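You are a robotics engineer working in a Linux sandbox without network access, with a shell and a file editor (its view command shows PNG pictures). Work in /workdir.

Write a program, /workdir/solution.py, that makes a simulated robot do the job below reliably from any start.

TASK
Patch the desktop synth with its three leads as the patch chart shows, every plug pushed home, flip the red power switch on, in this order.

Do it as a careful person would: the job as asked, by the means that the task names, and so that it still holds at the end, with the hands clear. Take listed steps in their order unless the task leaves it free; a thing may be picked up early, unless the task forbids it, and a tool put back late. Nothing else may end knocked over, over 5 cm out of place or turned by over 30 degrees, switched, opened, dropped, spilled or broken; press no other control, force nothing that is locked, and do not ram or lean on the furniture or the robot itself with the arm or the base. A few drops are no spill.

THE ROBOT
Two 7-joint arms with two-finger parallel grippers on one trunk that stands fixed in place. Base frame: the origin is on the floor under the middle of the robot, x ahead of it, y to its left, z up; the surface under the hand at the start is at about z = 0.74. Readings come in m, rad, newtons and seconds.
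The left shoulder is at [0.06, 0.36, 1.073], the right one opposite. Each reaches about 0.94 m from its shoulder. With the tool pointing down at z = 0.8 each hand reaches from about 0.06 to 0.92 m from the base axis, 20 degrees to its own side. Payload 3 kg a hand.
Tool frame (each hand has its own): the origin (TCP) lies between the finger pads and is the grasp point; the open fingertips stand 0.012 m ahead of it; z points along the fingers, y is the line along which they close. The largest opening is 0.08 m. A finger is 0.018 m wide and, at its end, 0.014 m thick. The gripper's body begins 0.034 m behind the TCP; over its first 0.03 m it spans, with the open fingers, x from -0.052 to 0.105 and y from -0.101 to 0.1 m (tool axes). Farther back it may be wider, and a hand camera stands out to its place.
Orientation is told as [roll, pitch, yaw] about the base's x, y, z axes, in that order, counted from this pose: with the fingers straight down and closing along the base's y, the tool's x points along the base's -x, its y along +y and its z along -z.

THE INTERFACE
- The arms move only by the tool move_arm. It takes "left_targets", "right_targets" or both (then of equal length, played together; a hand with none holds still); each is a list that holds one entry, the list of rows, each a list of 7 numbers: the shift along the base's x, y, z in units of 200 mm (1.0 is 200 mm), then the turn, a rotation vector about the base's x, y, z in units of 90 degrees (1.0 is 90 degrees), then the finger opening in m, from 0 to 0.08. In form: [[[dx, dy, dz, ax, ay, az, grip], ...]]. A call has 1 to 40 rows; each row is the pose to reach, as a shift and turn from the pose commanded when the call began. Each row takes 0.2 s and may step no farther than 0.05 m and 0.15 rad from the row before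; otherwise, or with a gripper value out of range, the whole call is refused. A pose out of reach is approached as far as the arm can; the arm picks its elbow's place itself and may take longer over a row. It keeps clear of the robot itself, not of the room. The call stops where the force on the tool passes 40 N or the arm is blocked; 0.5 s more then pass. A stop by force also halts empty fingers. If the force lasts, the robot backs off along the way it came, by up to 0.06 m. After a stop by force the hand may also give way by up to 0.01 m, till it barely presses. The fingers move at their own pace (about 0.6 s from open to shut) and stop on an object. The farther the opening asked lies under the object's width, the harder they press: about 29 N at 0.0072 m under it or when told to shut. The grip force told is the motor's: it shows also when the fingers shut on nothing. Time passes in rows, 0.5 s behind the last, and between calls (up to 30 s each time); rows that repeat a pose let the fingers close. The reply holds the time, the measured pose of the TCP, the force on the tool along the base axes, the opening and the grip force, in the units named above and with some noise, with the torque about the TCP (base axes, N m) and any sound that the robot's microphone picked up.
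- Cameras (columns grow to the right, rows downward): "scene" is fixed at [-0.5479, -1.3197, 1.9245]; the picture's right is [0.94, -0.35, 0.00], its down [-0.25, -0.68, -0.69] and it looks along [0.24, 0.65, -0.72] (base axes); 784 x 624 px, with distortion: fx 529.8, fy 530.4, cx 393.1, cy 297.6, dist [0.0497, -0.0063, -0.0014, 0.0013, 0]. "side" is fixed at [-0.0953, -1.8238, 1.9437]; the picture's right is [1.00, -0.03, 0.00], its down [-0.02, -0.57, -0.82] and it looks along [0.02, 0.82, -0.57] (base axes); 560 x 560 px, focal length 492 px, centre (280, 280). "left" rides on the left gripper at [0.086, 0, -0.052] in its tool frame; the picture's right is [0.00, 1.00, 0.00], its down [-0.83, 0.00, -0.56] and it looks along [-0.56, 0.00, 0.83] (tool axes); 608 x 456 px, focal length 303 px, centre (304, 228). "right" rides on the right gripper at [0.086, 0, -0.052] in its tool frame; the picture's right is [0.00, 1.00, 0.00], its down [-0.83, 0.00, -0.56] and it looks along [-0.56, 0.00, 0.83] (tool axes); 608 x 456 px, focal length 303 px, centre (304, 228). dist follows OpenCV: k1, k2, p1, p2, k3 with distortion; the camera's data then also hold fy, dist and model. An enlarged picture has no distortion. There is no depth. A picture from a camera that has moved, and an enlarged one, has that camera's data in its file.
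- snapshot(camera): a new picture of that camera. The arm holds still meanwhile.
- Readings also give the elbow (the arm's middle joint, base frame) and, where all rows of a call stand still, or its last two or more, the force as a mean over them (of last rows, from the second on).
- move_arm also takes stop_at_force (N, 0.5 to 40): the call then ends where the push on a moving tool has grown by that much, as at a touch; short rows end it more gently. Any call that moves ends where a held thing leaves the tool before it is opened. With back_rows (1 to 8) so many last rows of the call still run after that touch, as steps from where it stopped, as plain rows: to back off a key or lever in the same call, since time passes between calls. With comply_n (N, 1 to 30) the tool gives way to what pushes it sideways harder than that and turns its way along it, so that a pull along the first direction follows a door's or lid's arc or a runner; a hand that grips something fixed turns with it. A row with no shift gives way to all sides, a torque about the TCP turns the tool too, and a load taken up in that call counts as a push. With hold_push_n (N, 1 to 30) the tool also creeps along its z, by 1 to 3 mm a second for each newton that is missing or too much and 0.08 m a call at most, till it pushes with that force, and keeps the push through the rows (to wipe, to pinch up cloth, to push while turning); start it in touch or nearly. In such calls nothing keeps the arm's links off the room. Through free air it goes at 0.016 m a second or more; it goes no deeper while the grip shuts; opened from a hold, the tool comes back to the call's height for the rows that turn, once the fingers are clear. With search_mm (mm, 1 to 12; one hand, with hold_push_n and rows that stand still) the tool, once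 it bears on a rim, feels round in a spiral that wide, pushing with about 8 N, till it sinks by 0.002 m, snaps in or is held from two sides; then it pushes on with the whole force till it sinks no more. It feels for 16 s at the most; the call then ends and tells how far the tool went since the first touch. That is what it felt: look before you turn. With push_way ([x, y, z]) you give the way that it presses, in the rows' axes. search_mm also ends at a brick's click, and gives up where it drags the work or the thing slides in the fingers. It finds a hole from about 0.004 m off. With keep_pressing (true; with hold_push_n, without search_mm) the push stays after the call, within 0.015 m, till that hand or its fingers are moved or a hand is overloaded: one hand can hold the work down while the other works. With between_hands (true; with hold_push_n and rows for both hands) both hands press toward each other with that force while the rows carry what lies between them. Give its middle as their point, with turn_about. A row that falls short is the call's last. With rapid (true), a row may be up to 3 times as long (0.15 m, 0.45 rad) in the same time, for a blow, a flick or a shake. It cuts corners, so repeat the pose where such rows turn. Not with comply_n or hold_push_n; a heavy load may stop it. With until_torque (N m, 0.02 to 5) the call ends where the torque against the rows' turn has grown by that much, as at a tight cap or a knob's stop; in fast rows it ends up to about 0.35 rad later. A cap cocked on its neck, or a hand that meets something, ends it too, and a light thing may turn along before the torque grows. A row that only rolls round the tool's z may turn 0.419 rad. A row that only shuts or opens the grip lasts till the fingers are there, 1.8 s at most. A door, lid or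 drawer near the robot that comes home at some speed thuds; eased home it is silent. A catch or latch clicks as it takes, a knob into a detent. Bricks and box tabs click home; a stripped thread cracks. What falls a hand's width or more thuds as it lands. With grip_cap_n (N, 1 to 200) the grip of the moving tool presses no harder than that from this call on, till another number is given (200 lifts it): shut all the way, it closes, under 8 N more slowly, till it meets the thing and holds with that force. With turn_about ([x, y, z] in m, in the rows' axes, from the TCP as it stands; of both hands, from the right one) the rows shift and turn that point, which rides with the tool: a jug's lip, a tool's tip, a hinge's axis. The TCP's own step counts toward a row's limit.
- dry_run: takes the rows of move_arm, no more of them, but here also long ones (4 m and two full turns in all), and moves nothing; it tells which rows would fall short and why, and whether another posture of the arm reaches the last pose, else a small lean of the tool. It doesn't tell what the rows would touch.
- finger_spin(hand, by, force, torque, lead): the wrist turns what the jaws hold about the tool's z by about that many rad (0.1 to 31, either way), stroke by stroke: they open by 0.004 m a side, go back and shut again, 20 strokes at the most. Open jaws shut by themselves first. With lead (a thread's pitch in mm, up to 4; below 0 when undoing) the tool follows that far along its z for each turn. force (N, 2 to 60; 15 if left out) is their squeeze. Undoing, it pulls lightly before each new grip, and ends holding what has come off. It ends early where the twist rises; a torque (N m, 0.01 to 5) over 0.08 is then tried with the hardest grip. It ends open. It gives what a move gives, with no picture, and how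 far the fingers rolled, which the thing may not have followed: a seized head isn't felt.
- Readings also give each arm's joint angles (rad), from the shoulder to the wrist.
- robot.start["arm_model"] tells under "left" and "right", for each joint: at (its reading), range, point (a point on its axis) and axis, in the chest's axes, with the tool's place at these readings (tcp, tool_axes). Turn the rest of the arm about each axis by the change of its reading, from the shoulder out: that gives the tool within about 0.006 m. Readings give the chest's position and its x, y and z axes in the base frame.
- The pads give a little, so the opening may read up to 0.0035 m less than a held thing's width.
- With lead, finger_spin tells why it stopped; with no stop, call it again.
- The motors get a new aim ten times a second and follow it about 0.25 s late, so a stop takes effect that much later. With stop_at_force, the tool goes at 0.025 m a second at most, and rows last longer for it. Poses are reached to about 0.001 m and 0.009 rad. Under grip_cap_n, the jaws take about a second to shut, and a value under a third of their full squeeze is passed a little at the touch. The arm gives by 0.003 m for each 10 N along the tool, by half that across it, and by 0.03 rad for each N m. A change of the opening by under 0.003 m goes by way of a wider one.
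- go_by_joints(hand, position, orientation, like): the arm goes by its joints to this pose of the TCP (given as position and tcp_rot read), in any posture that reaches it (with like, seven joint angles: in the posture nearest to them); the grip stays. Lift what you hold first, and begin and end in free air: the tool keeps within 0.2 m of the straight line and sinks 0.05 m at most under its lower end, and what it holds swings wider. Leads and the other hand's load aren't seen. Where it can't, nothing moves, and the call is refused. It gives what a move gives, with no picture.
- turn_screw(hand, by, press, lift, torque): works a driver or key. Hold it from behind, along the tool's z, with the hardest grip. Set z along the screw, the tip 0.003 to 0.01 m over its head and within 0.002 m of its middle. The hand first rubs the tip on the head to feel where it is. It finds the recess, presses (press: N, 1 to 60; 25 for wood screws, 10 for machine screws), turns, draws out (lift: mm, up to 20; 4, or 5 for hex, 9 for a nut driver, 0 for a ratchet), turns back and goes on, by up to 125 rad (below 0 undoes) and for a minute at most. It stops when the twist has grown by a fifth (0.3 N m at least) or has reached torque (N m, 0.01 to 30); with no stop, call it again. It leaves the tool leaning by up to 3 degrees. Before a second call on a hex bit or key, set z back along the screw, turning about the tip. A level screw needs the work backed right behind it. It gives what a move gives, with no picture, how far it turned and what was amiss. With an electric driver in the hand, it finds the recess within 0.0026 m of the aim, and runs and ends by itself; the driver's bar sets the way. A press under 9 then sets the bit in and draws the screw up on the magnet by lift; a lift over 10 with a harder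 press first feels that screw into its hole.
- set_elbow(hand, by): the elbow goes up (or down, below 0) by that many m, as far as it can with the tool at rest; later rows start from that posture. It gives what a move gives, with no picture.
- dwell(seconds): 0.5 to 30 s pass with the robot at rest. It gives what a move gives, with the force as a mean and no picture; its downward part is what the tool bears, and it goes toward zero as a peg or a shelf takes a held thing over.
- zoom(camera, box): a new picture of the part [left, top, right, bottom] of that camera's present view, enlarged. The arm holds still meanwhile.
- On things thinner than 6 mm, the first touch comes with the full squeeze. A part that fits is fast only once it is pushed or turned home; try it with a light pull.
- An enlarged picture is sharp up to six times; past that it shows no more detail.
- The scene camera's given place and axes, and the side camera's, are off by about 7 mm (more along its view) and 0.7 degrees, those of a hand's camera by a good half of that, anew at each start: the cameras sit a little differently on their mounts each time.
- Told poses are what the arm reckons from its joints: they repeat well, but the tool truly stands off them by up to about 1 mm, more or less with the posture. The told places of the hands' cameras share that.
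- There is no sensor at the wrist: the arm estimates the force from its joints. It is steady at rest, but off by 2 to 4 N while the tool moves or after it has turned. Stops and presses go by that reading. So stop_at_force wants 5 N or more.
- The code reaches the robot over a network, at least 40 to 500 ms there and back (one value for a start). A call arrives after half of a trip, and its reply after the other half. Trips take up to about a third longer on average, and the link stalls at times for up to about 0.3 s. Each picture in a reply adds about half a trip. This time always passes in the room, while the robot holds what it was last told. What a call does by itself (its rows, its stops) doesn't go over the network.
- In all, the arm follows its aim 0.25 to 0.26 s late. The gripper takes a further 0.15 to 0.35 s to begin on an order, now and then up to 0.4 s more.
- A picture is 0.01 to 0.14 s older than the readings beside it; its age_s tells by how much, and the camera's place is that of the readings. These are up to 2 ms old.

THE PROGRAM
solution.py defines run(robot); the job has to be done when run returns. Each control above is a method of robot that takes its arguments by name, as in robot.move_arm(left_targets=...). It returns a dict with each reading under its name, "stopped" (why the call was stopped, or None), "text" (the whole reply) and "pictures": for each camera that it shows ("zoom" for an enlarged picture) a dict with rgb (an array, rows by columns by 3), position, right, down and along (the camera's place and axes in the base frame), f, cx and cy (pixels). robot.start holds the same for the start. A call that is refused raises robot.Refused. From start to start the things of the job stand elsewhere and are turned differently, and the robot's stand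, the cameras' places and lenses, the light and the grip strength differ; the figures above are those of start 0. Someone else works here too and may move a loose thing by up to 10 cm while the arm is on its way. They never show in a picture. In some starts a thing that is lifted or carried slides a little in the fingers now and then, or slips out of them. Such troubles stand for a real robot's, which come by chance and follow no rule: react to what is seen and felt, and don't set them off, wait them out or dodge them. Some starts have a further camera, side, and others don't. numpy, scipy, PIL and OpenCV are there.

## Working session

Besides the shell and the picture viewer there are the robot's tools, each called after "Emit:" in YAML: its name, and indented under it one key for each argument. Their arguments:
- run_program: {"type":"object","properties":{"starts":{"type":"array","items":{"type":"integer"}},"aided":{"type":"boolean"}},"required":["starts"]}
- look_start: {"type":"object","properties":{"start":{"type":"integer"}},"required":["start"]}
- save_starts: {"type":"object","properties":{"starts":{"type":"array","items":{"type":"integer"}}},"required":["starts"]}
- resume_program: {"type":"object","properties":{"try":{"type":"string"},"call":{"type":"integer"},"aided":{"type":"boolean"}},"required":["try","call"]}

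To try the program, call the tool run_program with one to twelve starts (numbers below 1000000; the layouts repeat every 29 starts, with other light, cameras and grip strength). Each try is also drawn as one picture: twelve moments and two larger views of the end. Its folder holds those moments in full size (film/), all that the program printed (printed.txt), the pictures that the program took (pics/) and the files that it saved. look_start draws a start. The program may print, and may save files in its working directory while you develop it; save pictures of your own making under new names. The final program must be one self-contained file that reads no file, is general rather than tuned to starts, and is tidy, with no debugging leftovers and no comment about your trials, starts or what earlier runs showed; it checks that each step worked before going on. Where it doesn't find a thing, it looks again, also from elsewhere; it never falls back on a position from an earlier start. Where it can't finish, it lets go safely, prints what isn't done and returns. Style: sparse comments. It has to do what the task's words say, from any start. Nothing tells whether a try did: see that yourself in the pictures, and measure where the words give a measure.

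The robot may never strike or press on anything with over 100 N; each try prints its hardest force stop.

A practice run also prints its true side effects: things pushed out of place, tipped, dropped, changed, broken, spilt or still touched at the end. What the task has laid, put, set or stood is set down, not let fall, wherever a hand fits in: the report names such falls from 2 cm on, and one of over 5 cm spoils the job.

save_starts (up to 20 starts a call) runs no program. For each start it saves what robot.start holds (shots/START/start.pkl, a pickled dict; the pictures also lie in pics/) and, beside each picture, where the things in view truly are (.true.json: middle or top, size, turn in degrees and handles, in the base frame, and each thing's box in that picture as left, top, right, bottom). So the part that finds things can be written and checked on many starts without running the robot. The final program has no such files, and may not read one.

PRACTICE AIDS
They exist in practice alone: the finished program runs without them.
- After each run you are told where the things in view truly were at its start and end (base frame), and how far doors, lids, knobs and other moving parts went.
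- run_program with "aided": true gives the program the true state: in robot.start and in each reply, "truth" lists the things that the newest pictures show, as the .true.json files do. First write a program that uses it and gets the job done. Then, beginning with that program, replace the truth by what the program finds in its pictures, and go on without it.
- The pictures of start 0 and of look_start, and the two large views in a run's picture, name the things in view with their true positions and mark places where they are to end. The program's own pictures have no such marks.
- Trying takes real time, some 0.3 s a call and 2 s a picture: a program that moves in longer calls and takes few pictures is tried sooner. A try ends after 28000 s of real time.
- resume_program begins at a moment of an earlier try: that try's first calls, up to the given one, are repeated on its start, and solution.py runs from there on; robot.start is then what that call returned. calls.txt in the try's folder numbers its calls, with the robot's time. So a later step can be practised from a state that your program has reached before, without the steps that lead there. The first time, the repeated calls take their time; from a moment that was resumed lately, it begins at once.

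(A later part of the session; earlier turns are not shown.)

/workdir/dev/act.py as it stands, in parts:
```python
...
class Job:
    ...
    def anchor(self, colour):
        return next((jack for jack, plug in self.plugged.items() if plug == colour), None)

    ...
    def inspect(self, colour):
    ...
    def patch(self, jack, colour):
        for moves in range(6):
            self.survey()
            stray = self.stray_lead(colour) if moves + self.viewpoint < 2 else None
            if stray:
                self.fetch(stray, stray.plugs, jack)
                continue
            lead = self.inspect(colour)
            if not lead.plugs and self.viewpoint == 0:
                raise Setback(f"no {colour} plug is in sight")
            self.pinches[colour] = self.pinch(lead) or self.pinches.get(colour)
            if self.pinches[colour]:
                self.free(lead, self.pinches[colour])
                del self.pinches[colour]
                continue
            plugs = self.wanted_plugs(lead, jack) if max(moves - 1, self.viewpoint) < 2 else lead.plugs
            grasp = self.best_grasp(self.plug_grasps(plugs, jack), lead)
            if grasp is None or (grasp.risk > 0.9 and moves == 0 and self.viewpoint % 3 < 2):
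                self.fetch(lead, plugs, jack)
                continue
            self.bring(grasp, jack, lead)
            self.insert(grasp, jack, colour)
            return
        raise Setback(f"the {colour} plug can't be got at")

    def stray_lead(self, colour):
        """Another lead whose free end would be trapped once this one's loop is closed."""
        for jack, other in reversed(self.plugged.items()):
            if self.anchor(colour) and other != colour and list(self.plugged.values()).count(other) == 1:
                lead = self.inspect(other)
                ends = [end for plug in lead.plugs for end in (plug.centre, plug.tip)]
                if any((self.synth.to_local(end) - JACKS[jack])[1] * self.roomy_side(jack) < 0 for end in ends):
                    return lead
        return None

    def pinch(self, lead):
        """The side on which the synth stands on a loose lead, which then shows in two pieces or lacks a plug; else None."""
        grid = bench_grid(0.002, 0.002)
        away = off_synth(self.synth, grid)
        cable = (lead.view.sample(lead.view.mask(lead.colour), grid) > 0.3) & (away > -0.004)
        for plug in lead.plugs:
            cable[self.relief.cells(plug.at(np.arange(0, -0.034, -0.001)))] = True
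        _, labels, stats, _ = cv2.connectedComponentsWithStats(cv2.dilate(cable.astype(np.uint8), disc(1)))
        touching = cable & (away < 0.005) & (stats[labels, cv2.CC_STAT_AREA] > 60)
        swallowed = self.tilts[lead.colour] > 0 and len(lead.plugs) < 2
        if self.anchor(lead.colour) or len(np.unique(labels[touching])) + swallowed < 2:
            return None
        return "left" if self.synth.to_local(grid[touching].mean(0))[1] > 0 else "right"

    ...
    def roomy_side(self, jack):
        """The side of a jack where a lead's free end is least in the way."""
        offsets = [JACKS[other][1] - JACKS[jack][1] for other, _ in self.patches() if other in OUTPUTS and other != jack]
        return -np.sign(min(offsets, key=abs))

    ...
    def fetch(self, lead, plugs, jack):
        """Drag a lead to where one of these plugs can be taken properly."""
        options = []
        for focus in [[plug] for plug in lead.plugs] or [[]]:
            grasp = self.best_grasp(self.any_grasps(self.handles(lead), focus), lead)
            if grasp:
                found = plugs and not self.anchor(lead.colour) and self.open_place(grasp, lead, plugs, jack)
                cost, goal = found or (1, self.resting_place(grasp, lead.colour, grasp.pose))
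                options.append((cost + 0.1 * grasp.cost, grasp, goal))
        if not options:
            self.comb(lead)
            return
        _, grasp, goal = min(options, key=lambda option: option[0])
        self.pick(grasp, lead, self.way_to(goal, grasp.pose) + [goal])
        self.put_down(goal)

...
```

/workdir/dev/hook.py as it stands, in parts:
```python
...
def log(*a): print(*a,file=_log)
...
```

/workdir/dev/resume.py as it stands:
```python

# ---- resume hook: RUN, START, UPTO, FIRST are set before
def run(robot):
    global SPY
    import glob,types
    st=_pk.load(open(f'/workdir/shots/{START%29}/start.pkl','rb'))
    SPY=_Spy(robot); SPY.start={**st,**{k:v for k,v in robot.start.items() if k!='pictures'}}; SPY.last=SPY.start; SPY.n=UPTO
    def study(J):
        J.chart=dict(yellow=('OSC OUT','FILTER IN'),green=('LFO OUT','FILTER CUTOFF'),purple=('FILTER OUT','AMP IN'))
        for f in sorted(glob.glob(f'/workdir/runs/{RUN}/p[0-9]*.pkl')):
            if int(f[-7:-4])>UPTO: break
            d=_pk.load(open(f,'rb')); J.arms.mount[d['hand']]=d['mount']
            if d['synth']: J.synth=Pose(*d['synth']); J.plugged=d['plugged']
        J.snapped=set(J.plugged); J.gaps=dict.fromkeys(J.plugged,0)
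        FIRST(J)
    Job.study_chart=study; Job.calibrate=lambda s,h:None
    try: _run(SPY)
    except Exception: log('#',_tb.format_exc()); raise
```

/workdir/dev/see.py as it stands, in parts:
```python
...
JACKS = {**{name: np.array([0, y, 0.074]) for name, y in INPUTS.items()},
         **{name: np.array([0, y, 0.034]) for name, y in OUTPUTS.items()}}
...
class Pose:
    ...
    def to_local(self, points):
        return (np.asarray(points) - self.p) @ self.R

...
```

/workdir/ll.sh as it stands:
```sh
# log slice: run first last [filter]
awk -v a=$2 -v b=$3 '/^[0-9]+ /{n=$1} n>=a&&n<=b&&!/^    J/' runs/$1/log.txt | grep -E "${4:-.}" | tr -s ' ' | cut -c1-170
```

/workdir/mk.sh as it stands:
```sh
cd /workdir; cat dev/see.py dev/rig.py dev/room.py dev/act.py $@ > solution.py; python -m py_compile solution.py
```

View /workdir/v/a.png

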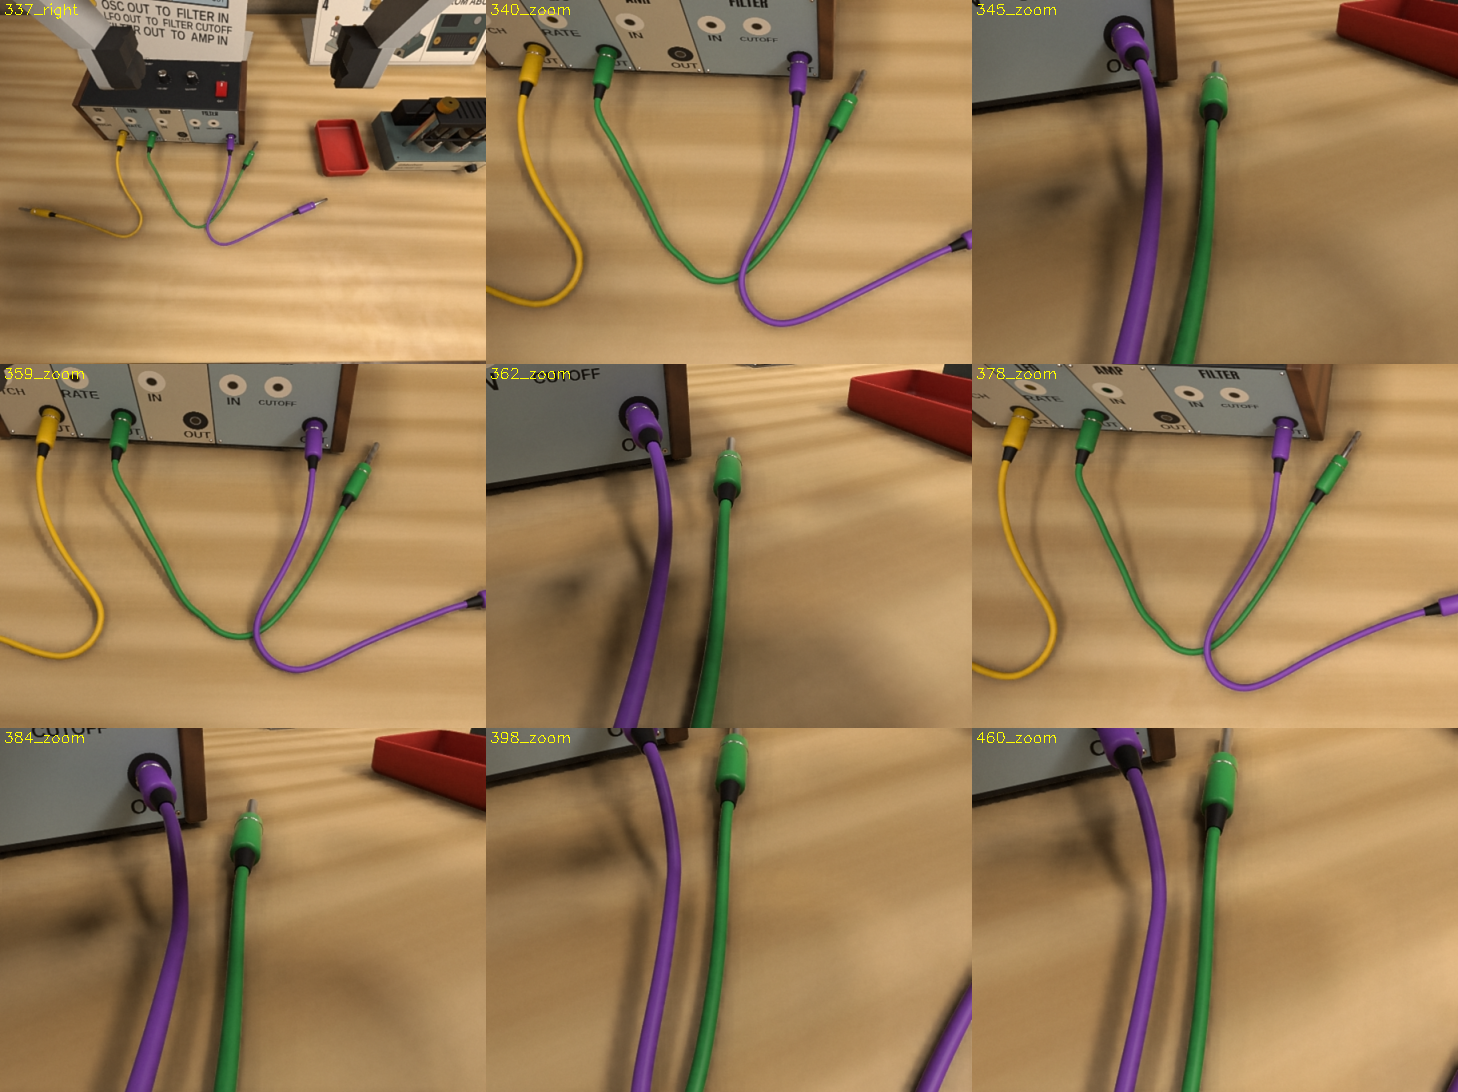

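Emit:
run_program:
  starts: [745,1113,28]

```text
start 745: the program ran to its end; ended at 887 s after 373 calls; force stops 0; side effects: none; picture: runs/038_start745/film.png
truly, at the start (base frame, m): yellow synth lead middle [0.747, -0.309, 0.743]; yellow synth plug middle [0.865, -0.297, 0.747], turned -95.0 degrees; yellow synth plug middle [0.862, -0.339, 0.747], turned -95.0 degrees; green synth lead middle [0.661, -0.157, 0.743]; green synth plug middle [0.576, -0.074, 0.747], turned 35.0 degrees; green synth plug middle [0.611, -0.05, 0.747], turned 35.0 degrees; purple synth lead middle [0.564, 0.169, 0.743]; purple synth plug middle [0.683, 0.175, 0.747], turned -97.0 degrees; purple synth plug middle [0.677, 0.133, 0.747], turned -97.0 degrees; red power switch middle [0.728, -0.186, 0.857], turned to -14.0 degrees (shut -14.0, open 14.0); desktop synth tune knob middle [0.763, 0.031, 0.86], turned to -20.0 degrees (shut -140.0, open 140.0); desktop synth speed knob middle [0.76, -0.024, 0.86], turned to 40.0 degrees (shut -140.0, open 140.0); thumb nut middle [0.656, -0.537, 0.892], turned -90.0 degrees; desktop synth volume knob middle [0.758, -0.079, 0.86], turned to -60.0 degrees (shut -140.0, open 140.0); desktop synth cutoff knob middle [0.755, -0.131, 0.861], turned to 75.0 degrees (shut -140.0, open 140.0)
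truly, at the end (base frame, m): yellow synth lead middle [0.587, -0.059, 0.775]; yellow synth plug middle [0.682, -0.134, 0.814], turned -93.0 degrees; yellow synth plug middle [0.687, 0.018, 0.774], turned -92.0 degrees; green synth lead middle [0.576, -0.121, 0.77]; green synth plug middle [0.686, -0.041, 0.774], turned -93.0 degrees; green synth plug middle [0.679, -0.169, 0.814], turned -92.0 degrees; purple synth lead middle [0.584, -0.126, 0.773]; purple synth plug middle [0.679, -0.2, 0.774], turned -93.0 degrees; purple synth plug middle [0.684, -0.071, 0.814], turned -92.0 degrees; red power switch middle [0.73, -0.186, 0.856], turned to 14.0 degrees (shut -14.0, open 14.0); desktop synth cutoff knob middle [0.756, -0.131, 0.86], turned to 75.0 degrees (shut -140.0, open 140.0); desktop synth volume knob middle [0.758, -0.079, 0.86], turned to -60.0 degrees (shut -140.0, open 140.0); desktop synth tune knob middle [0.763, 0.031, 0.86], turned to -20.0 degrees (shut -140.0, open 140.0); thumb nut middle [0.656, -0.537, 0.892], turned -90.0 degrees; desktop synth speed knob middle [0.76, -0.024, 0.86], turned to 40.0 degrees (shut -140.0, open 140.0); desktop synth middle [0.752, -0.079, 0.797], turned -92.0 degrees
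truly, parts that move: red power switch turns from -14 (shut) to 14 (open) degrees: -14 at the start, -14 to 14 on the way, 14 at the end; desktop synth tune knob turns from -140 (shut) to 140 (open) degrees: -20 at the start, -20 to -20 on the way, -20 at the end; desktop synth speed knob turns from -140 (shut) to 140 (open) degrees: 40 at the start, 40 to 40 on the way, 40 at the end; desktop synth volume knob turns from -140 (shut) to 140 (open) degrees: -60 at the start, -60 to -60 on the way, -60 at the end; desktop synth cutoff knob turns from -140 (shut) to 140 (open) degrees: 75 at the start, 75 to 75 on the way, 75 at the end; preamp gain knob turns from -140 (shut) to 140 (open) degrees: -140 at the start, -140 to -140 on the way, -140 at the end

start 1113: the program ran to its end; ended at 723 s after 332 calls; force stops 0; side effects: none; picture: runs/038_start1113/film.png
truly, at the start (base frame, m): yellow synth lead middle [0.567, -0.229, 0.743]; yellow synth plug middle [0.686, -0.227, 0.747], turned -99.0 degrees; yellow synth plug middle [0.679, -0.269, 0.747], turned -99.0 degrees; green synth lead middle [0.477, -0.017, 0.743]; green synth plug middle [0.526, 0.091, 0.747], turned -35.0 degrees; green synth plug middle [0.561, 0.068, 0.747], turned -35.0 degrees; purple synth lead middle [0.52, 0.211, 0.743]; purple synth plug middle [0.633, 0.25, 0.747], turned -81.0 degrees; purple synth plug middle [0.639, 0.209, 0.747], turned -81.0 degrees; red power switch middle [0.696, -0.123, 0.856], turned to -14.0 degrees (shut -14.0, open 14.0); thumb nut middle [0.606, -0.487, 0.892], turned -90.0 degrees; valve guard middle [0.606, -0.555, 0.859], turned -90.0 degrees; desktop synth tune knob middle [0.738, 0.092, 0.86], turned to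 -20.0 degrees (shut -140.0, open 140.0); desktop synth cutoff knob middle [0.725, -0.07, 0.86], turned to 75.0 degrees (shut -140.0, open 140.0); valve middle [0.606, -0.529, 0.828], turned -90.0 degrees; scrap tray middle [0.62, -0.375, 0.754], turned -88.0 degrees
truly, at the end (base frame, m): yellow synth lead middle [0.558, 0.011, 0.776]; yellow synth plug middle [0.651, -0.069, 0.814], turned -95.0 degrees; yellow synth plug middle [0.663, 0.083, 0.774], turned -94.0 degrees; green synth lead middle [0.543, -0.03, 0.775]; green synth plug middle [0.658, 0.023, 0.774], turned -94.0 degrees; green synth plug middle [0.648, -0.104, 0.814], turned -95.0 degrees; purple synth lead middle [0.552, -0.059, 0.773]; purple synth plug middle [0.645, -0.135, 0.774], turned -95.0 degrees; purple synth plug middle [0.656, -0.007, 0.814], turned -94.0 degrees; red power switch middle [0.697, -0.124, 0.856], turned to 14.0 degrees (shut -14.0, open 14.0); thumb nut middle [0.606, -0.487, 0.892], turned -90.0 degrees; desktop synth cutoff knob middle [0.725, -0.07, 0.86], turned to 75.0 degrees (shut -140.0, open 140.0); desktop synth tune knob middle [0.738, 0.092, 0.86], turned to -20.0 degrees (shut -140.0, open 140.0); desktop synth speed knob middle [0.734, 0.037, 0.86], turned to 40.0 degrees (shut -140.0, open 140.0); desktop synth volume knob middle [0.729, -0.018, 0.86], turned to -60.0 degrees (shut -140.0, open 140.0); scrap tray middle [0.62, -0.375, 0.754], turned -88.0 degrees
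truly, parts that move: red power switch turns from -14 (shut) to 14 (open) degrees: -14 at the start, -14 to 14 on the way, 14 at the end; desktop synth tune knob turns from -140 (shut) to 140 (open) degrees: -20 at the start, -20 to -20 on the way, -20 at the end; desktop synth cutoff knob turns from -140 (shut) to 140 (open) degrees: 75 at the start, 75 to 75 on the way, 75 at the end; desktop synth speed knob turns from -140 (shut) to 140 (open) degrees: 40 at the start, 40 to 40 on the way, 40 at the end; desktop synth volume knob turns from -140 (shut) to 140 (open) degrees: -60 at the start, -60 to -60 on the way, -60 at the end

start 28: the program ran to its end; ended at 764 s after 299 calls; force stops 0; side effects: none; picture: runs/038_start28/film.png
truly, at the start (base frame, m): yellow synth lead middle [0.628, -0.101, 0.743]; yellow synth plug middle [0.745, -0.121, 0.747], turned -110.0 degrees; yellow synth plug middle [0.731, -0.16, 0.747], turned -110.0 degrees; green synth lead middle [0.526, 0.047, 0.743]; green synth plug middle [0.563, 0.16, 0.747], turned -28.0 degrees; green synth plug middle [0.6, 0.14, 0.747], turned -28.0 degrees; purple synth lead middle [0.489, 0.222, 0.743]; purple synth plug middle [0.581, 0.296, 0.747], turned -62.0 degrees; purple synth plug middle [0.601, 0.259, 0.747], turned -61.0 degrees; red power switch middle [0.706, -0.009, 0.856], turned to -14.0 degrees (shut -14.0, open 14.0); thumb nut middle [0.606, -0.387, 0.892], turned -90.0 degrees; desktop synth tune knob middle [0.75, 0.205, 0.86], turned to -20.0 degrees (shut -140.0, open 140.0); desktop synth speed knob middle [0.745, 0.151, 0.86], turned to 40.0 degrees (shut -140.0, open 140.0); desktop synth volume knob middle [0.74, 0.096, 0.86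], turned to -60.0 degrees (shut -140.0, open 140.0); valve guard middle [0.606, -0.455, 0.859], turned -90.0 degrees; desktop synth cutoff knob middle [0.735, 0.044, 0.86], turned to 75.0 degrees (shut -140.0, open 140.0)
truly, at the end (base frame, m): yellow synth lead middle [0.571, 0.125, 0.776]; yellow synth plug middle [0.661, 0.045, 0.814], turned -96.0 degrees; yellow synth plug middle [0.675, 0.197, 0.774], turned -95.0 degrees; green synth lead middle [0.553, 0.084, 0.774]; green synth plug middle [0.669, 0.138, 0.774], turned -95.0 degrees; green synth plug middle [0.657, 0.01, 0.814], turned -96.0 degrees; purple synth lead middle [0.561, 0.056, 0.774]; purple synth plug middle [0.654, -0.02, 0.774], turned -96.0 degrees; purple synth plug middle [0.667, 0.107, 0.814], turned -95.0 degrees; red power switch middle [0.707, -0.01, 0.856], turned to 14.0 degrees (shut -14.0, open 14.0); thumb nut middle [0.606, -0.387, 0.892], turned -90.0 degrees; valve guard middle [0.606, -0.455, 0.859], turned -90.0 degrees; valve middle [0.606, -0.429, 0.828], turned -90.0 degrees; desktop synth tune knob middle [0.75, 0.205, 0.86], turned to -20.0 degrees (shut -140.0, open 140.0); desktop synth speed knob middle [0.745, 0.151, 0.86], turned to 40.0 degrees (shut -140.0, open 140.0); desktop synth volume knob middle [0.74, 0.096, 0.86], turned to -60.0 degrees (shut -140.0, open 140.0)
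truly, parts that move: red power switch turns from -14 (shut) to 14 (open) degrees: -14 at the start, -14 to 14 on the way, 14 at the end; desktop synth tune knob turns from -140 (shut) to 140 (open) degrees: -20 at the start, -20 to -20 on the way, -20 at the end; desktop synth speed knob turns from -140 (shut) to 140 (open) degrees: 40 at the start, 40 to 40 on the way, 40 at the end; desktop synth volume knob turns from -140 (shut) to 140 (open) degrees: -60 at the start, -60 to -60 on the way, -60 at the end; desktop synth cutoff knob turns from -140 (shut) to 140 (open) degrees: 75 at the start, 75 to 75 on the way, 75 at the end
```

```bash
cd /workdir && grep -n "enter right FILTER OUT\|enter left FILTER OUT\|CUTOFF ->" runs/038_start745/log.txt; sed -n 280,290p runs/037_start745/calls.txt; ls shots | tr '\n' ' '; cat dev/r.py
cat > dev/r.py <<'E'

RUN,START,UPTO='038_start745',745,288
def FIRST(J):
    J.plugged={'LFO OUT':'green','OSC OUT':'yellow','FILTER OUT':'purple'}; J.snapped=set(J.plugged); J.gaps=dict.fromkeys(J.plugged,0)
E
sh mk.sh dev/hook.py dev/r.py dev/resume.py
```

```text
484:# 222 t573 enter right FILTER OUT -> True
569:# 262 t657 enter left FILTER CUTOFF -> True
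280 684.6 s move_arm
281 685.9 s move_arm
282 688.2 s move_arm
283 689.1 s move_arm
284 690.4 s move_arm
285 692.8 s move_arm
286 699.1 s move_arm
287 700.6 s move_arm
288 704.3 s move_arm
289 704.5 s snapshot
290 704.8 s snapshot
0 1 10 11 12 13 14 2 3 4 5 6 7 8 9 RUN,START,UPTO='024_start390',390,300
def FIRST(J): pass
```

Emit:
resume_program:
  try: "037_start745"
  call: 288

```text
start 745: the program crashed; ended at 704 s after 0 calls; force stops 0; side effects: none; picture: runs/039_start745/film.png
truly, at the start (base frame, m): yellow synth lead middle [0.747, -0.309, 0.743]; yellow synth plug middle [0.865, -0.297, 0.747], turned -95.0 degrees; yellow synth plug middle [0.862, -0.339, 0.747], turned -95.0 degrees; green synth lead middle [0.661, -0.157, 0.743]; green synth plug middle [0.576, -0.074, 0.747], turned 35.0 degrees; green synth plug middle [0.611, -0.05, 0.747], turned 35.0 degrees; purple synth lead middle [0.564, 0.169, 0.743]; purple synth plug middle [0.683, 0.175, 0.747], turned -97.0 degrees; purple synth plug middle [0.677, 0.133, 0.747], turned -97.0 degrees; red power switch middle [0.728, -0.186, 0.857], turned to -14.0 degrees (shut -14.0, open 14.0); desktop synth tune knob middle [0.763, 0.031, 0.86], turned to -20.0 degrees (shut -140.0, open 140.0); desktop synth speed knob middle [0.76, -0.024, 0.86], turned to 40.0 degrees (shut -140.0, open 140.0); thumb nut middle [0.656, -0.537, 0.892], turned -90.0 degrees; desktop synth volume knob middle [0.758, -0.079, 0.86], turned to -60.0 degrees (shut -140.0, open 140.0); desktop synth cutoff knob middle [0.755, -0.131, 0.861], turned to 75.0 degrees (shut -140.0, open 140.0)
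truly, at the end (base frame, m): yellow synth lead middle [0.543, 0.021, 0.752]; yellow synth plug middle [0.536, 0.161, 0.747], turned -11.0 degrees; yellow synth plug middle [0.688, 0.019, 0.774], turned -92.0 degrees; green synth lead middle [0.567, -0.129, 0.75]; green synth plug middle [0.685, -0.041, 0.774], turned -93.0 degrees; green synth plug middle [0.657, -0.239, 0.747], turned -115.0 degrees; purple synth lead middle [0.531, -0.211, 0.75]; purple synth plug middle [0.678, -0.199, 0.774], turned -93.0 degrees; purple synth plug middle [0.544, -0.35, 0.747], turned -157.0 degrees; red power switch middle [0.728, -0.186, 0.856], turned to -14.0 degrees (shut -14.0, open 14.0); desktop synth cutoff knob middle [0.755, -0.131, 0.86], turned to 75.0 degrees (shut -140.0, open 140.0); desktop synth volume knob middle [0.757, -0.079, 0.86], turned to -60.0 degrees (shut -140.0, open 140.0); thumb nut middle [0.656, -0.537, 0.892], turned -90.0 degrees; desktop synth tune knob middle [0.763, 0.031, 0.86], turned to -20.0 degrees (shut -140.0, open 140.0); desktop synth speed knob middle [0.76, -0.024, 0.86], turned to 40.0 degrees (shut -140.0, open 140.0); desktop synth middle [0.751, -0.079, 0.797], turned -93.0 degrees
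truly, parts that move: red power switch turns from -14 (shut) to 14 (open) degrees: -14 at the start, -14 to -14 on the way, -14 at the end; desktop synth tune knob turns from -140 (shut) to 140 (open) degrees: -20 at the start, -20 to -20 on the way, -20 at the end; desktop synth speed knob turns from -140 (shut) to 140 (open) degrees: 40 at the start, 40 to 40 on the way, 40 at the end; desktop synth volume knob turns from -140 (shut) to 140 (open) degrees: -60 at the start, -60 to -60 on the way, -60 at the end; desktop synth cutoff knob turns from -140 (shut) to 140 (open) degrees: 75 at the start, 75 to 75 on the way, 75 at the end
Traceback (most recent call last):
  File "solution.py", line 1903, in run
    st=_pk.load(open(f'/workdir/shots/{START%29}/start.pkl','rb'))
                ~~~~^^^^^^^^^^^^^^^^^^^^^^^^^^^^^^^^^^^^^^^^^^^^^
FileNotFoundError: [Errno 2] No such file or directory: '/workdir/shots/20/start.pkl'
```

Emit:
save_starts:
  starts: [745]

```text
shots/745: start.pkl, pics/000_scene.true.json, pics/000_right.true.json, pics/000_left.true.json, pics/000_side.true.json
```

```bash
cd /workdir && sed -i 's/{START%29}/{START}/' dev/resume.py && sh mk.sh dev/hook.py dev/r.py dev/resume.py
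```

```text
(no output)
```

Emit:
resume_program:
  try: "037_start745"
  call: 288

```text
start 745: the program ran to its end; ended at 1217 s after 241 calls; force stops 0; side effects: none; picture: runs/041_start745/film.png
truly, at the start (base frame, m): yellow synth lead middle [0.747, -0.309, 0.743]; yellow synth plug middle [0.865, -0.297, 0.747], turned -95.0 degrees; yellow synth plug middle [0.862, -0.339, 0.747], turned -95.0 degrees; green synth lead middle [0.661, -0.157, 0.743]; green synth plug middle [0.576, -0.074, 0.747], turned 35.0 degrees; green synth plug middle [0.611, -0.05, 0.747], turned 35.0 degrees; purple synth lead middle [0.564, 0.169, 0.743]; purple synth plug middle [0.683, 0.175, 0.747], turned -97.0 degrees; purple synth plug middle [0.677, 0.133, 0.747], turned -97.0 degrees; red power switch middle [0.728, -0.186, 0.857], turned to -14.0 degrees (shut -14.0, open 14.0); desktop synth tune knob middle [0.763, 0.031, 0.86], turned to -20.0 degrees (shut -140.0, open 140.0); desktop synth speed knob middle [0.76, -0.024, 0.86], turned to 40.0 degrees (shut -140.0, open 140.0); thumb nut middle [0.656, -0.537, 0.892], turned -90.0 degrees; desktop synth volume knob middle [0.758, -0.079, 0.86], turned to -60.0 degrees (shut -140.0, open 140.0); desktop synth cutoff knob middle [0.755, -0.131, 0.861], turned to 75.0 degrees (shut -140.0, open 140.0)
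truly, at the end (base frame, m): yellow synth lead middle [0.588, -0.057, 0.776]; yellow synth plug middle [0.681, -0.133, 0.814], turned -93.0 degrees; yellow synth plug middle [0.688, 0.019, 0.774], turned -92.0 degrees; green synth lead middle [0.575, -0.119, 0.769]; green synth plug middle [0.685, -0.04, 0.774], turned -93.0 degrees; green synth plug middle [0.679, -0.169, 0.814], turned -93.0 degrees; purple synth lead middle [0.585, -0.126, 0.771]; purple synth plug middle [0.677, -0.199, 0.774], turned -93.0 degrees; purple synth plug middle [0.684, -0.071, 0.814], turned -92.0 degrees; red power switch middle [0.729, -0.186, 0.856], turned to 14.0 degrees (shut -14.0, open 14.0); desktop synth cutoff knob middle [0.755, -0.131, 0.86], turned to 75.0 degrees (shut -140.0, open 140.0); desktop synth volume knob middle [0.757, -0.079, 0.86], turned to -60.0 degrees (shut -140.0, open 140.0); thumb nut middle [0.656, -0.537, 0.892], turned -90.0 degrees; desktop synth tune knob middle [0.763, 0.031, 0.86], turned to -20.0 degrees (shut -140.0, open 140.0); desktop synth speed knob middle [0.76, -0.024, 0.86], turned to 40.0 degrees (shut -140.0, open 140.0); desktop synth middle [0.752, -0.079, 0.797], turned -93.0 degrees
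truly, parts that move: red power switch turns from -14 (shut) to 14 (open) degrees: -14 at the start, -14 to 14 on the way, 14 at the end; desktop synth tune knob turns from -140 (shut) to 140 (open) degrees: -20 at the start, -20 to -20 on the way, -20 at the end; desktop synth speed knob turns from -140 (shut) to 140 (open) degrees: 40 at the start, 40 to 40 on the way, 40 at the end; desktop synth volume knob turns from -140 (shut) to 140 (open) degrees: -60 at the start, -60 to -60 on the way, -60 at the end; desktop synth cutoff knob turns from -140 (shut) to 140 (open) degrees: 75 at the start, 75 to 75 on the way, 75 at the end
```

```bash
cd /workdir && sh ll.sh 041_start745 288 440 | grep -v "snapshot\|clear_hands\|let_go\|go_by_j\|fly<straddle l \[ *4[12]" | cut -c1-140 | head -120
```

```text
292 zoom right inspect<stray_lead
# 292 t706 inspect purple -> purple ['P[-137, -274, 8]-65/0'] cable20
293 zoom left inspect<stray_lead
# 293 t706 inspect yellow -> yellow ['P[-166, 220, 7]82/-0'] cable21
294 zoom right inspect<patch
# 294 t706 inspect green -> green ['P[-34, -162, 8]-22/0'] cable22
# 294 t706 best_grasp -> None
# 294 t706 best_grasp -> G(right R[-93, -137, 3]159/-0 skew180 lean30 op20 c1.8)
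# 294 t706 resting_place green -> [-160, -55, 16]-21
297 t717 fly<straddle r [ 592.3 -208.2 930.2] [ 0. -9.7 -23.7] F [-0.7, 0.4, 3.6] w19.9
298 t722 straddle<pick r [ 592.4 -207.7 831. ] [ 0. -29.8 -24. ] F [1.8, -0.2, -1.6] w19.9
299 zoom right straddle<pick
300 t724 straddle<pick r [ 591.4 -208.2 795.1] [ 0. -29.8 -24. ] F [-1.0, 1.0, 1.1] w19.9
301 t726 touch_down<straddle r [ 592. -208.5 771.6] [ 0. -29.9 -24.1] F [0.1, -0.5, 2.5] w20.0
302 t729 touch_down<straddle r [ 592. -208.4 760.1] [ 0.4 -30.4 -24.3] F [1.1, -1.3, 2.6] w20.0
# 302 touch_down<straddle !! ["stopped in row 11 (right hand): the force on the tool changed by as much as was asked; the commanded pose now
303 t731 pick<fetch r [ 592.7 -206.9 760.6] [ 0. -30.5 -23.9] F [3.7, 0.0, 2.2] w0.0
304 t732 pick<fetch r [ 592.7 -207. 760.6] [ 0. -30.5 -23.9] F [3.9, 0.4, 2.0] w0.0
# 308 SETBACK the green lead isn't in the fingers check_hold<pick
312 zoom right inspect<stray_lead
# 312 t749 inspect purple -> purple ['P[-135, -273, 7]-73/-0'] cable22
313 zoom left inspect<stray_lead
# 313 t749 inspect yellow -> yellow ['P[-168, 220, 7]82/0'] cable22
314 zoom right inspect<patch
# 314 t749 inspect green -> green ['P[-33, -162, 7]-25/0'] cable22
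# 314 t749 best_grasp -> None
# 314 t749 best_grasp -> G(left R[-93, -135, 2]159/0 skew180 lean30 op20 c2.0)
# 314 t749 resting_place green -> [-160, -55, 16]-21
315 t755 fly<straddle l [ 592.5 -205.6 929.6] [ 0.2 -29.7 -24.2] F [-0.6, -0.3, 0.5] w19.8
315 t755 fly<straddle r [ 420.7 -549.5 1099.5] [-0.2 0. -0.4] F [-0.9, -0.5, 0.5] w79.8
316 t761 straddle<pick l [ 591.9 -205.8 830.2] [ 0.2 -29.7 -24.2] F [-1.7, 1.0, 1.1] w19.8
317 zoom left straddle<pick
318 t764 straddle<pick l [ 591.5 -208.7 796. ] [ -0.2 -30. -24. ] F [0.2, 0.0, -0.8] w19.8
319 t765 touch_down<straddle l [ 591. -208.8 772.1] [ -0.2 -30. -24. ] F [1.3, -0.3, 1.6] w19.8
320 t768 touch_down<straddle l [ 591.4 -209. 758.6] [ 0. -30.1 -24.1] F [-0.2, 1.2, 5.6] w19.9
321 t770 pick<fetch l [ 593.2 -207.5 759. ] [ 0.2 -30.5 -23.8] F [2.8, 2.3, 6.7] w0.0
322 t771 pick<fetch l [ 593.2 -207.6 759. ] [ 0.2 -30.5 -23.8] F [3.0, 1.9, 6.5] w0.0
# 326 SETBACK the green lead isn't in the fingers check_hold<pick
332 zoom right inspect<patch
# 332 t794 inspect green -> green ['P[-34, -163, 7]-26/0'] cable22
# 332 t794 best_grasp -> None
# 332 t794 best_grasp -> G(right R[-77, -141, 2]159/0 skew180 lean30 op20 c1.8)
# 332 t794 resting_place green -> [-160, -55, 15]-21
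335 t803 fly<straddle r [ 608.3 -214.5 929.6] [ 0.1 -9.7 -24.1] F [-0.6, -0.4, 1.9] w19.8
336 t808 straddle<pick r [ 608.6 -214.8 829.8] [ -0.1 -29.7 -24. ] F [0.3, -1.1, -0.2] w19.8
337 zoom right straddle<pick
338 t811 straddle<pick r [ 607.5 -214.7 795.5] [ 0.3 -30.1 -24.1] F [0.7, -0.3, 0.0] w19.8
339 t812 touch_down<straddle r [ 608.6 -214.3 774.7] [ 0.8 -30.4 -24.5] F [0.4, 0.7, 8.7] w19.8
340 t815 touch_down<straddle r [ 609.2 -214.1 773.2] [ 1.6 -31.1 -25.1] F [-1.0, -2.0, 7.2] w19.5
# 340 touch_down<straddle !! ["stopped in row 8 (right hand): the force on the tool changed by as much as was asked; the commanded pose now 
# 344 SETBACK the hand met something straddle<pick
348 zoom right inspect<patch
# 348 t831 inspect green -> green ['P[-33, -165, 8]-26/0'] cable21
# 348 t831 best_grasp -> None
# 348 t831 best_grasp -> G(left R[-81, -141, 3]158/-0 skew180 lean6 op20 c3.1)
# 348 t831 resting_place green -> [-160, -55, 14]-22
349 t837 fly<straddle l [ 604.6 -211. 930.3] [ 0.1 -5.7 -24. ] F [1.1, -1.3, -1.8] w19.4
349 t837 fly<straddle r [ 420.4 -548.5 1100. ] [ 0.3 -0.2 0. ] F [-1.5, -0.9, 0.7] w79.6
350 t843 straddle<pick l [ 604.3 -211.9 827.4] [ 0.1 -5.6 -24. ] F [-2.1, 1.4, 0.1] w19.4
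351 zoom left straddle<pick
352 t845 straddle<pick l [ 602.7 -214.3 794. ] [ 0.1 -5.7 -24. ] F [0.6, -0.2, 0.9] w19.4
353 t847 touch_down<straddle l [ 601.9 -214.6 769.4] [ 0.2 -5.6 -24.1] F [-0.6, -1.0, 0.4] w19.2
354 t850 touch_down<straddle l [ 602.5 -214.9 754.2] [ 0.2 -5.7 -24. ] F [-0.1, -0.9, 2.4] w19.2
355 t852 pick<fetch l [ 602.5 -213.9 753.8] [ -0.2 -5.9 -24. ] F [0.4, -0.1, -0.2] w4.6
356 t854 pick<fetch l [ 602.5 -213.9 753.9] [ -0.2 -5.9 -24. ] F [0.4, 0.0, -0.3] w4.2
357 t856 put_down<fetch l [ 602.4 -214. 796.3] [ -0.2 -5.9 -24. ] F [-0.8, 0.7, -0.7] w4.2
358 t860 put_down<fetch l [ 524.3 -210.6 796.1] [ -0.2 -5.9 -24. ] F [0.7, -0.8, 0.6] w4.2
359 t864 put_down<fetch l [ 528.1 -123.1 796.1] [ -0.2 -5.9 -24. ] F [-0.3, -1.9, -0.7] w4.2
360 t866 touch_down<put_down l [ 528.7 -123.1 771.8] [ -0.2 -5.9 -24. ] F [0.7, 0.7, 0.9] w4.2
361 t869 touch_down<put_down l [ 528.3 -122.9 757.1] [ -0.2 -5.9 -24. ] F [0.5, -1.7, 1.3] w4.2
369 zoom right inspect<patch
# 369 t885 inspect green -> green ['P[-105, -83, 7]-18/5'] cable22
# 369 t885 best_grasp -> G(right P[-105, -83, 7]-18/5 skew0 lean30 op28 c0.0)
370 t890 fly<straddle r [ 572. -149.5 930.1] [ -0.1 -9.9 -20.2] F [-0.5, -0.3, 0.9] w27.8
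371 t895 straddle<pick r [ 572.2 -150.1 831.3] [ 0.2 -29.8 -20.5] F [0.5, -0.1, 0.2] w27.8
372 zoom right straddle<pick
373 t898 straddle<pick r [ 570. -150.7 795.2] [ -0.3 -30.2 -20.3] F [-0.5, 0.8, 0.4] w27.8
374 t900 touch_down<straddle r [ 569.3 -150.4 771.3] [ -0.3 -30.2 -20.2] F [0.1, 0.1, 0.1] w27.8
375 t902 touch_down<straddle r [ 570.3 -150.4 755.6] [ -0.3 -30.2 -20.3] F [0.6, -0.3, 0.5] w27.8
376 t905 pick<bring r [ 570.3 -150.4 755.6] [ -0.3 -30.2 -20.3] F [0.8, -0.7, 0.3] w13.7
377 t906 pick<bring r [ 570.3 -150.4 755.6] [ -0.3 -30.2 -20.3] F [0.8, -0.5, 0.3] w13.1
378 t908 bring<patch r [ 572.8 -149.1 776. ] [ -0.3 -30.2 -20.3] F [-1.0, -1.0, -1.7] w13.1
379 t912 bring<patch r [ 572.7 -148.8 880. ] [ 0. -10. -20.2] F [1.3, 0.1, -0.8] w13.1
380 t915 bring<patch r [ 587.2 -163.7 889.2] [ -0.3 -30.3 -2.1] F [-0.9, 1.7, 0.6] w13.1
381 t916 bring<patch r [ 587.2 -163.8 889.1] [ -0.3 -30.3 -2.1] F [-0.5, 1.4, 0.7] w13.1
384 t922 insert<patch l [606. 25.8 959.9] [ -0.4 -29.9 -92.5] F [-0.4, -1.0, -0.1] w80.0
385 t926 measure<insert l [606.7 25.4 909. ] [ -0.3 -30.1 -92.4] F [1.4, -1.2, 0.5] w80.0
385 t926 measure<insert r [ 606.9 -164.9 843. ] [ 0.1 -30.1 -2.7] F [0.2, -0.1, 1.0] w13.1
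388 zoom left measure<insert
# 388 t926 fit_held_plug green -> P[-70, -93, 100]0/3 1.4168466
389 t929 enter<insert r [ 622.6 -165.9 816.8] [ 0.2 -27.2 -2.9] F [1.2, -0.2, -1.1] w13.1
390 t933 enter<insert r [ 642.7 -166.6 817.4] [ 0. -27. -2.7] F [-5.8, 1.0, 2.5] w13.1
# 391 t933 enter right FILTER CUTOFF -> True
392 t936 push<insert r [ 652.3 -166.9 817.2] [ 0.1 -26.7 -2.8] F [5.1, 0.8, -0.6] w13.3
# 392 push<insert !! ["stopped in row 7 (right hand): the force on the tool changed by as much as was asked; the commanded pose now lies on 
393 t937 push<insert r [ 651.1 -167.5 817.1] [ 0.1 -26.7 -2.8] F [1.7, 0.2, -0.3] w18.2
394 t938 push<insert r [ 651.1 -167.4 817.2] [ 0.1 -26.7 -2.8] F [1.6, -0.1, -0.3] w13.1
395 t940 push<insert r [ 651.6 -167.3 817.1] [ 0.1 -26.9 -2.9] F [1.1, 0.3, 1.1] w13.1
# 395 push<insert !! ["stopped in row 3 (right hand): the force on the tool changed by as much as was asked; the commanded pose now lies on 
396 t941 push<insert r [ 651.5 -167.3 817. ] [ 0.1 -26.9 -2.9] F [0.1, 0.1, 0.4] w18.1
397 t942 push<insert r [ 651.6 -167.3 817. ] [ 0.1 -26.9 -2.9] F [0.3, -0.1, 0.3] w13.3
398 t945 push<insert r [ 659.7 -167.1 816.8] [ 0. -26.9 -2.9] F [-2.4, -0.2, 1.2] w13.1
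# 398 push<insert !! ['heard: snap', "stopped in row 8 (right hand): the force on the tool changed by as much as was asked; the commanded po
399 t946 leave<push r [ 659.7 -167.1 816.8] [ 0. -26.9 -2.9] F [-1.5, -0.2, 1.0] w13.1
400 t947 leave<push r [ 659.7 -167.1 816.8] [ 0. -26.9 -2.9] F [-1.4, 0.0, 0.6] w21.1
401 t949 leave<push r [ 646.2 -167. 856.4] [ 0. -26.9 -2.9] F [1.3, 0.1, -1.1] w21.1
402 t954 withdraw<leave r [ 646.2 -166.3 960.2] [ 0.1 -10.2 -3. ] F [0.4, -0.3, -0.6] w21.1
407 zoom left inspect<stray_lead
# 407 t959 inspect yellow -> yellow ['P[-166, 220, 7]82/-0'] cable21
408 zoom right inspect<patch
# 408 t959 inspect purple -> purple ['P[-155, -230, 8]-75/0'] cable22
# 408 t959 best_grasp -> G(left P[-155, -230, 8]-75/0 skew0 lean30 op28 c0.1)
409 t965 fly<straddle l [ 524. -286.8 930.6] [ 0. -29.8 -77.8] F [0.6, 0.4, 0.5] w27.9
409 t965 fly<straddle r [ 420.2 -550.4 1099.5] [-0.1 -0.1 -0.1] F [-0.8, 1.5, 0.5] w80.0
410 t970 straddle<pick l [ 523.5 -287. 831.2] [ 0. -30. -77.8] F [0.1, 0.4, -0.1] w27.9
411 zoom left straddle<pick
412 t973 straddle<pick l [ 522.9 -287.1 796. ] [ 0. -30. -77.8] F [0.0, 1.7, 0.8] w27.9
413 t975 touch_down<straddle l [ 522.6 -287. 772. ] [ 0. -30. -77.8] F [0.2, -1.6, -0.5] w27.9
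414 t978 touch_down<straddle l [ 522.3 -287.1 755.8] [ 0. -30. -77.8] F [-0.1, -0.1, 0.0] w27.9
415 t980 pick<bring l [ 522.2 -287.1 755.8] [ 0. -30. -77.8] F [0.0, 0.0, 0.0] w13.4
```

```bash
cd /workdir && cat > dev/n5.py <<'E'
import glob,re
for r in sorted(glob.glob('runs/03[1-8]_*')):
    try: L=open(r+'/log.txt').read().split('\n')
    except: continue
    i=[k for k,l in enumerate(L) if 'FILTER OUT -> True' in l]
    j=[k for k,l in enumerate(L) if 'FILTER CUTOFF -> True' in l]
    if not i or not j: continue
    seg=L[i[0]:j[0]]
    g=[re.findall(r"P\[[^']*",l) for l in seg if 'inspect green' in l]
    if not g: continue
    print(r[5:].replace('_start',' '),g[0],len(g),[l.split('SETBACK')[1][:22] for l in seg if 'SETBACK' in l] or '')
E
python dev/n5.py
```

```text
031 107 ['P[-9, -170, 7]-15/1'] 2 
031 136 ['P[-100, -210, 7]-58/0'] 1 
031 380 ['P[-46, -34, 7]-22/0'] 1 
031 386 ['P[-116, -152, 7]-63/0'] 1 
031 409 ['P[-51, -54, 7]-31/1'] 2 
031 415 ['P[-122, -148, 7]-65/0'] 1 
031 48 ['P[-45, 19, 6]17/1'] 2 
031 51 ['P[-57, -54, 7]-29/0'] 1 
031 53 ['P[-39, 46, 7]35/0'] 3 [" the green lead isn't "]
032 165 ['P[-358, 42, 7]108/2'] 1 
032 252 ['P[-76, -235, 8]-48/0'] 1 
032 438 ['P[-43, -28, 7]-19/1'] 1 
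032 444 ['P[-144, -137, 7]-76/0'] 1 
032 467 ['P[-44, -28, 7]-20/0'] 1 
032 473 ['P[-283, 236, 7]153/0'] 1 
032 496 ['P[-44, -31, 7]-20/1'] 1 
034 522 ['P[-69, -62, 7]-34/0'] 1 
034 523 ['P[-90, -47, 6]-33/0'] 1 
034 525 ['P[-45, -50, 7]-26/1'] 2 
034 526 ['P[-69, -59, 7]-34/0'] 1 
034 527 ['P[-56, -58, 7]-34/1'] 2 
034 528 ['P[-76, -68, 7]-39/0'] 1 
034 529 ['P[-44, 14, 7]20/0'] 3 [' the hand met somethin']
034 530 ['P[-46, -10, 7]-3/0'] 1 
034 531 ['P[-152, -124, 7]-76/1'] 1 
034 542 ['P[-108, -217, 8]-65/0'] 1 
034 571 ['P[-16, -36, 6]72/0'] 2 
035 524 ['P[-46, -10, 7]-3/0'] 1 
035 532 ['P[-45, 7, 6]10/1'] 2 
035 533 ['P[-45, 5, 7]11/0'] 1 
035 534 ['P[-46, -5, 7]3/1'] 1 
035 535 ['P[-46, -6, 7]0/0'] 1 
035 536 ['P[-120, -81, 6]-50/1'] 1 
035 537 ['P[-43, 27, 7]23/0'] 2 
035 538 ['P[-46, -5, 6]3/0'] 1 
035 539 ['P[-51, -49, 7]-26/0'] 1 
035 540 ['P[-46, -5, 7]-0/0'] 1 
035 541 ['P[-46, 5, 7]7/1'] 1 
035 543 ['P[-47, 4, 7]8/0'] 2 
036 524 ['P[-46, -10, 7]-2/0'] 1 
036 544 ['P[-61, -54, 7]-29/0'] 1 
036 545 ['P[-45, 7, 6]10/0'] 2 
036 546 ['P[-44, 15, 7]18/0'] 2 
036 553 ['P[-45, -7, 7]-2/1'] 1 
036 554 ['P[-46, -33, 7]-22/1'] 1 
036 558 ['P[-46, -1, 7]5/0'] 1 
036 560 ['P[-134, -114, 7]-66/0'] 2 
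036 589 ['P[-144, -118, 7]-73/0'] 1 
036 600 ['P[-62, -204, 8]-44/0'] 1 
038 1113 ['P[-45, 11, 7]15/0'] 2 
038 28 ['P[-45, -30, 7]-13/1'] 1 
038 745 ['P[-173, -232, 8]-86/0'] 1 
```

```bash
cd /workdir && cp dev/act.py dev/act_037.py && python - <<'E'
def edit(f,a,b):
    s=open(f).read(); assert s.count(a)==1,(f,a,s.count(a)); open(f,'w').write(s.replace(a,b))
f='dev/act.py'
edit(f,"stray = self.stray_lead(colour) if","stray = self.stray_lead(jack, colour) if")
s=open(f).read()
a=s.index("    def stray_lead("); b=s.index("    def pinch(")
s=s[:a]+'''    def stray_lead(self, jack, colour):
        """Another lead whose free end would be trapped under this plug, or by the loop that it closes."""
        for root, other in reversed(self.plugged.items()):
            if other == colour or list(self.plugged.values()).count(other) > 1:
                continue
            lead = self.inspect(other)
            for plug in lead.plugs:
                ends = self.synth.to_local([plug.centre, plug.tip])
                if self.anchor(colour):
                    trapped = np.any((ends - JACKS[root])[:, 1] * self.roomy_side(root) < 0)
                else:
                    trapped = np.all(np.abs(ends[0] - JACKS[jack])[:2] < [0.08, 0.055])
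                if trapped:
                    return lead
        return None

'''+s[b:]
open(f,'w').write(s)
edit(f,"""            if grasp:
                found =""","""            if grasp and (grasp.risk < 0.5 or self.viewpoint % 3 < 2 or not self.anchor(lead.colour)):
                found =""")
E
sh mk.sh dev/hook.py dev/r.py dev/resume.py
```

```text
(no output)
```

Emit:
resume_program:
  try: "037_start745"
  call: 288

```text
start 745: the program ran to its end; ended at 1106 s after 187 calls; force stops 0; side effects: none; picture: runs/042_start745/film.png
truly, at the start (base frame, m): yellow synth lead middle [0.747, -0.309, 0.743]; yellow synth plug middle [0.865, -0.297, 0.747], turned -95.0 degrees; yellow synth plug middle [0.862, -0.339, 0.747], turned -95.0 degrees; green synth lead middle [0.661, -0.157, 0.743]; green synth plug middle [0.576, -0.074, 0.747], turned 35.0 degrees; green synth plug middle [0.611, -0.05, 0.747], turned 35.0 degrees; purple synth lead middle [0.564, 0.169, 0.743]; purple synth plug middle [0.683, 0.175, 0.747], turned -97.0 degrees; purple synth plug middle [0.677, 0.133, 0.747], turned -97.0 degrees; red power switch middle [0.728, -0.186, 0.857], turned to -14.0 degrees (shut -14.0, open 14.0); desktop synth tune knob middle [0.763, 0.031, 0.86], turned to -20.0 degrees (shut -140.0, open 140.0); desktop synth speed knob middle [0.76, -0.024, 0.86], turned to 40.0 degrees (shut -140.0, open 140.0); thumb nut middle [0.656, -0.537, 0.892], turned -90.0 degrees; desktop synth volume knob middle [0.758, -0.079, 0.86], turned to -60.0 degrees (shut -140.0, open 140.0); desktop synth cutoff knob middle [0.755, -0.131, 0.861], turned to 75.0 degrees (shut -140.0, open 140.0)
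truly, at the end (base frame, m): yellow synth lead middle [0.586, -0.056, 0.782]; yellow synth plug middle [0.681, -0.133, 0.814], turned -93.0 degrees; yellow synth plug middle [0.688, 0.019, 0.774], turned -92.0 degrees; green synth lead middle [0.575, -0.115, 0.768]; green synth plug middle [0.685, -0.04, 0.774], turned -93.0 degrees; green synth plug middle [0.679, -0.169, 0.814], turned -92.0 degrees; purple synth lead middle [0.578, -0.145, 0.789]; purple synth plug middle [0.678, -0.199, 0.774], turned -93.0 degrees; purple synth plug middle [0.684, -0.071, 0.814], turned -92.0 degrees; red power switch middle [0.729, -0.186, 0.856], turned to 14.0 degrees (shut -14.0, open 14.0); desktop synth cutoff knob middle [0.755, -0.131, 0.86], turned to 75.0 degrees (shut -140.0, open 140.0); desktop synth volume knob middle [0.758, -0.079, 0.86], turned to -60.0 degrees (shut -140.0, open 140.0); thumb nut middle [0.656, -0.537, 0.892], turned -90.0 degrees; desktop synth tune knob middle [0.763, 0.031, 0.86], turned to -20.0 degrees (shut -140.0, open 140.0); desktop synth speed knob middle [0.76, -0.024, 0.86], turned to 40.0 degrees (shut -140.0, open 140.0); desktop synth middle [0.752, -0.079, 0.797], turned -93.0 degrees
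truly, parts that move: red power switch turns from -14 (shut) to 14 (open) degrees: -14 at the start, -14 to 14 on the way, 14 at the end; desktop synth tune knob turns from -140 (shut) to 140 (open) degrees: -20 at the start, -20 to -20 on the way, -20 at the end; desktop synth speed knob turns from -140 (shut) to 140 (open) degrees: 40 at the start, 40 to 40 on the way, 40 at the end; desktop synth volume knob turns from -140 (shut) to 140 (open) degrees: -60 at the start, -60 to -60 on the way, -60 at the end; desktop synth cutoff knob turns from -140 (shut) to 140 (open) degrees: 75 at the start, 75 to 75 on the way, 75 at the end
```

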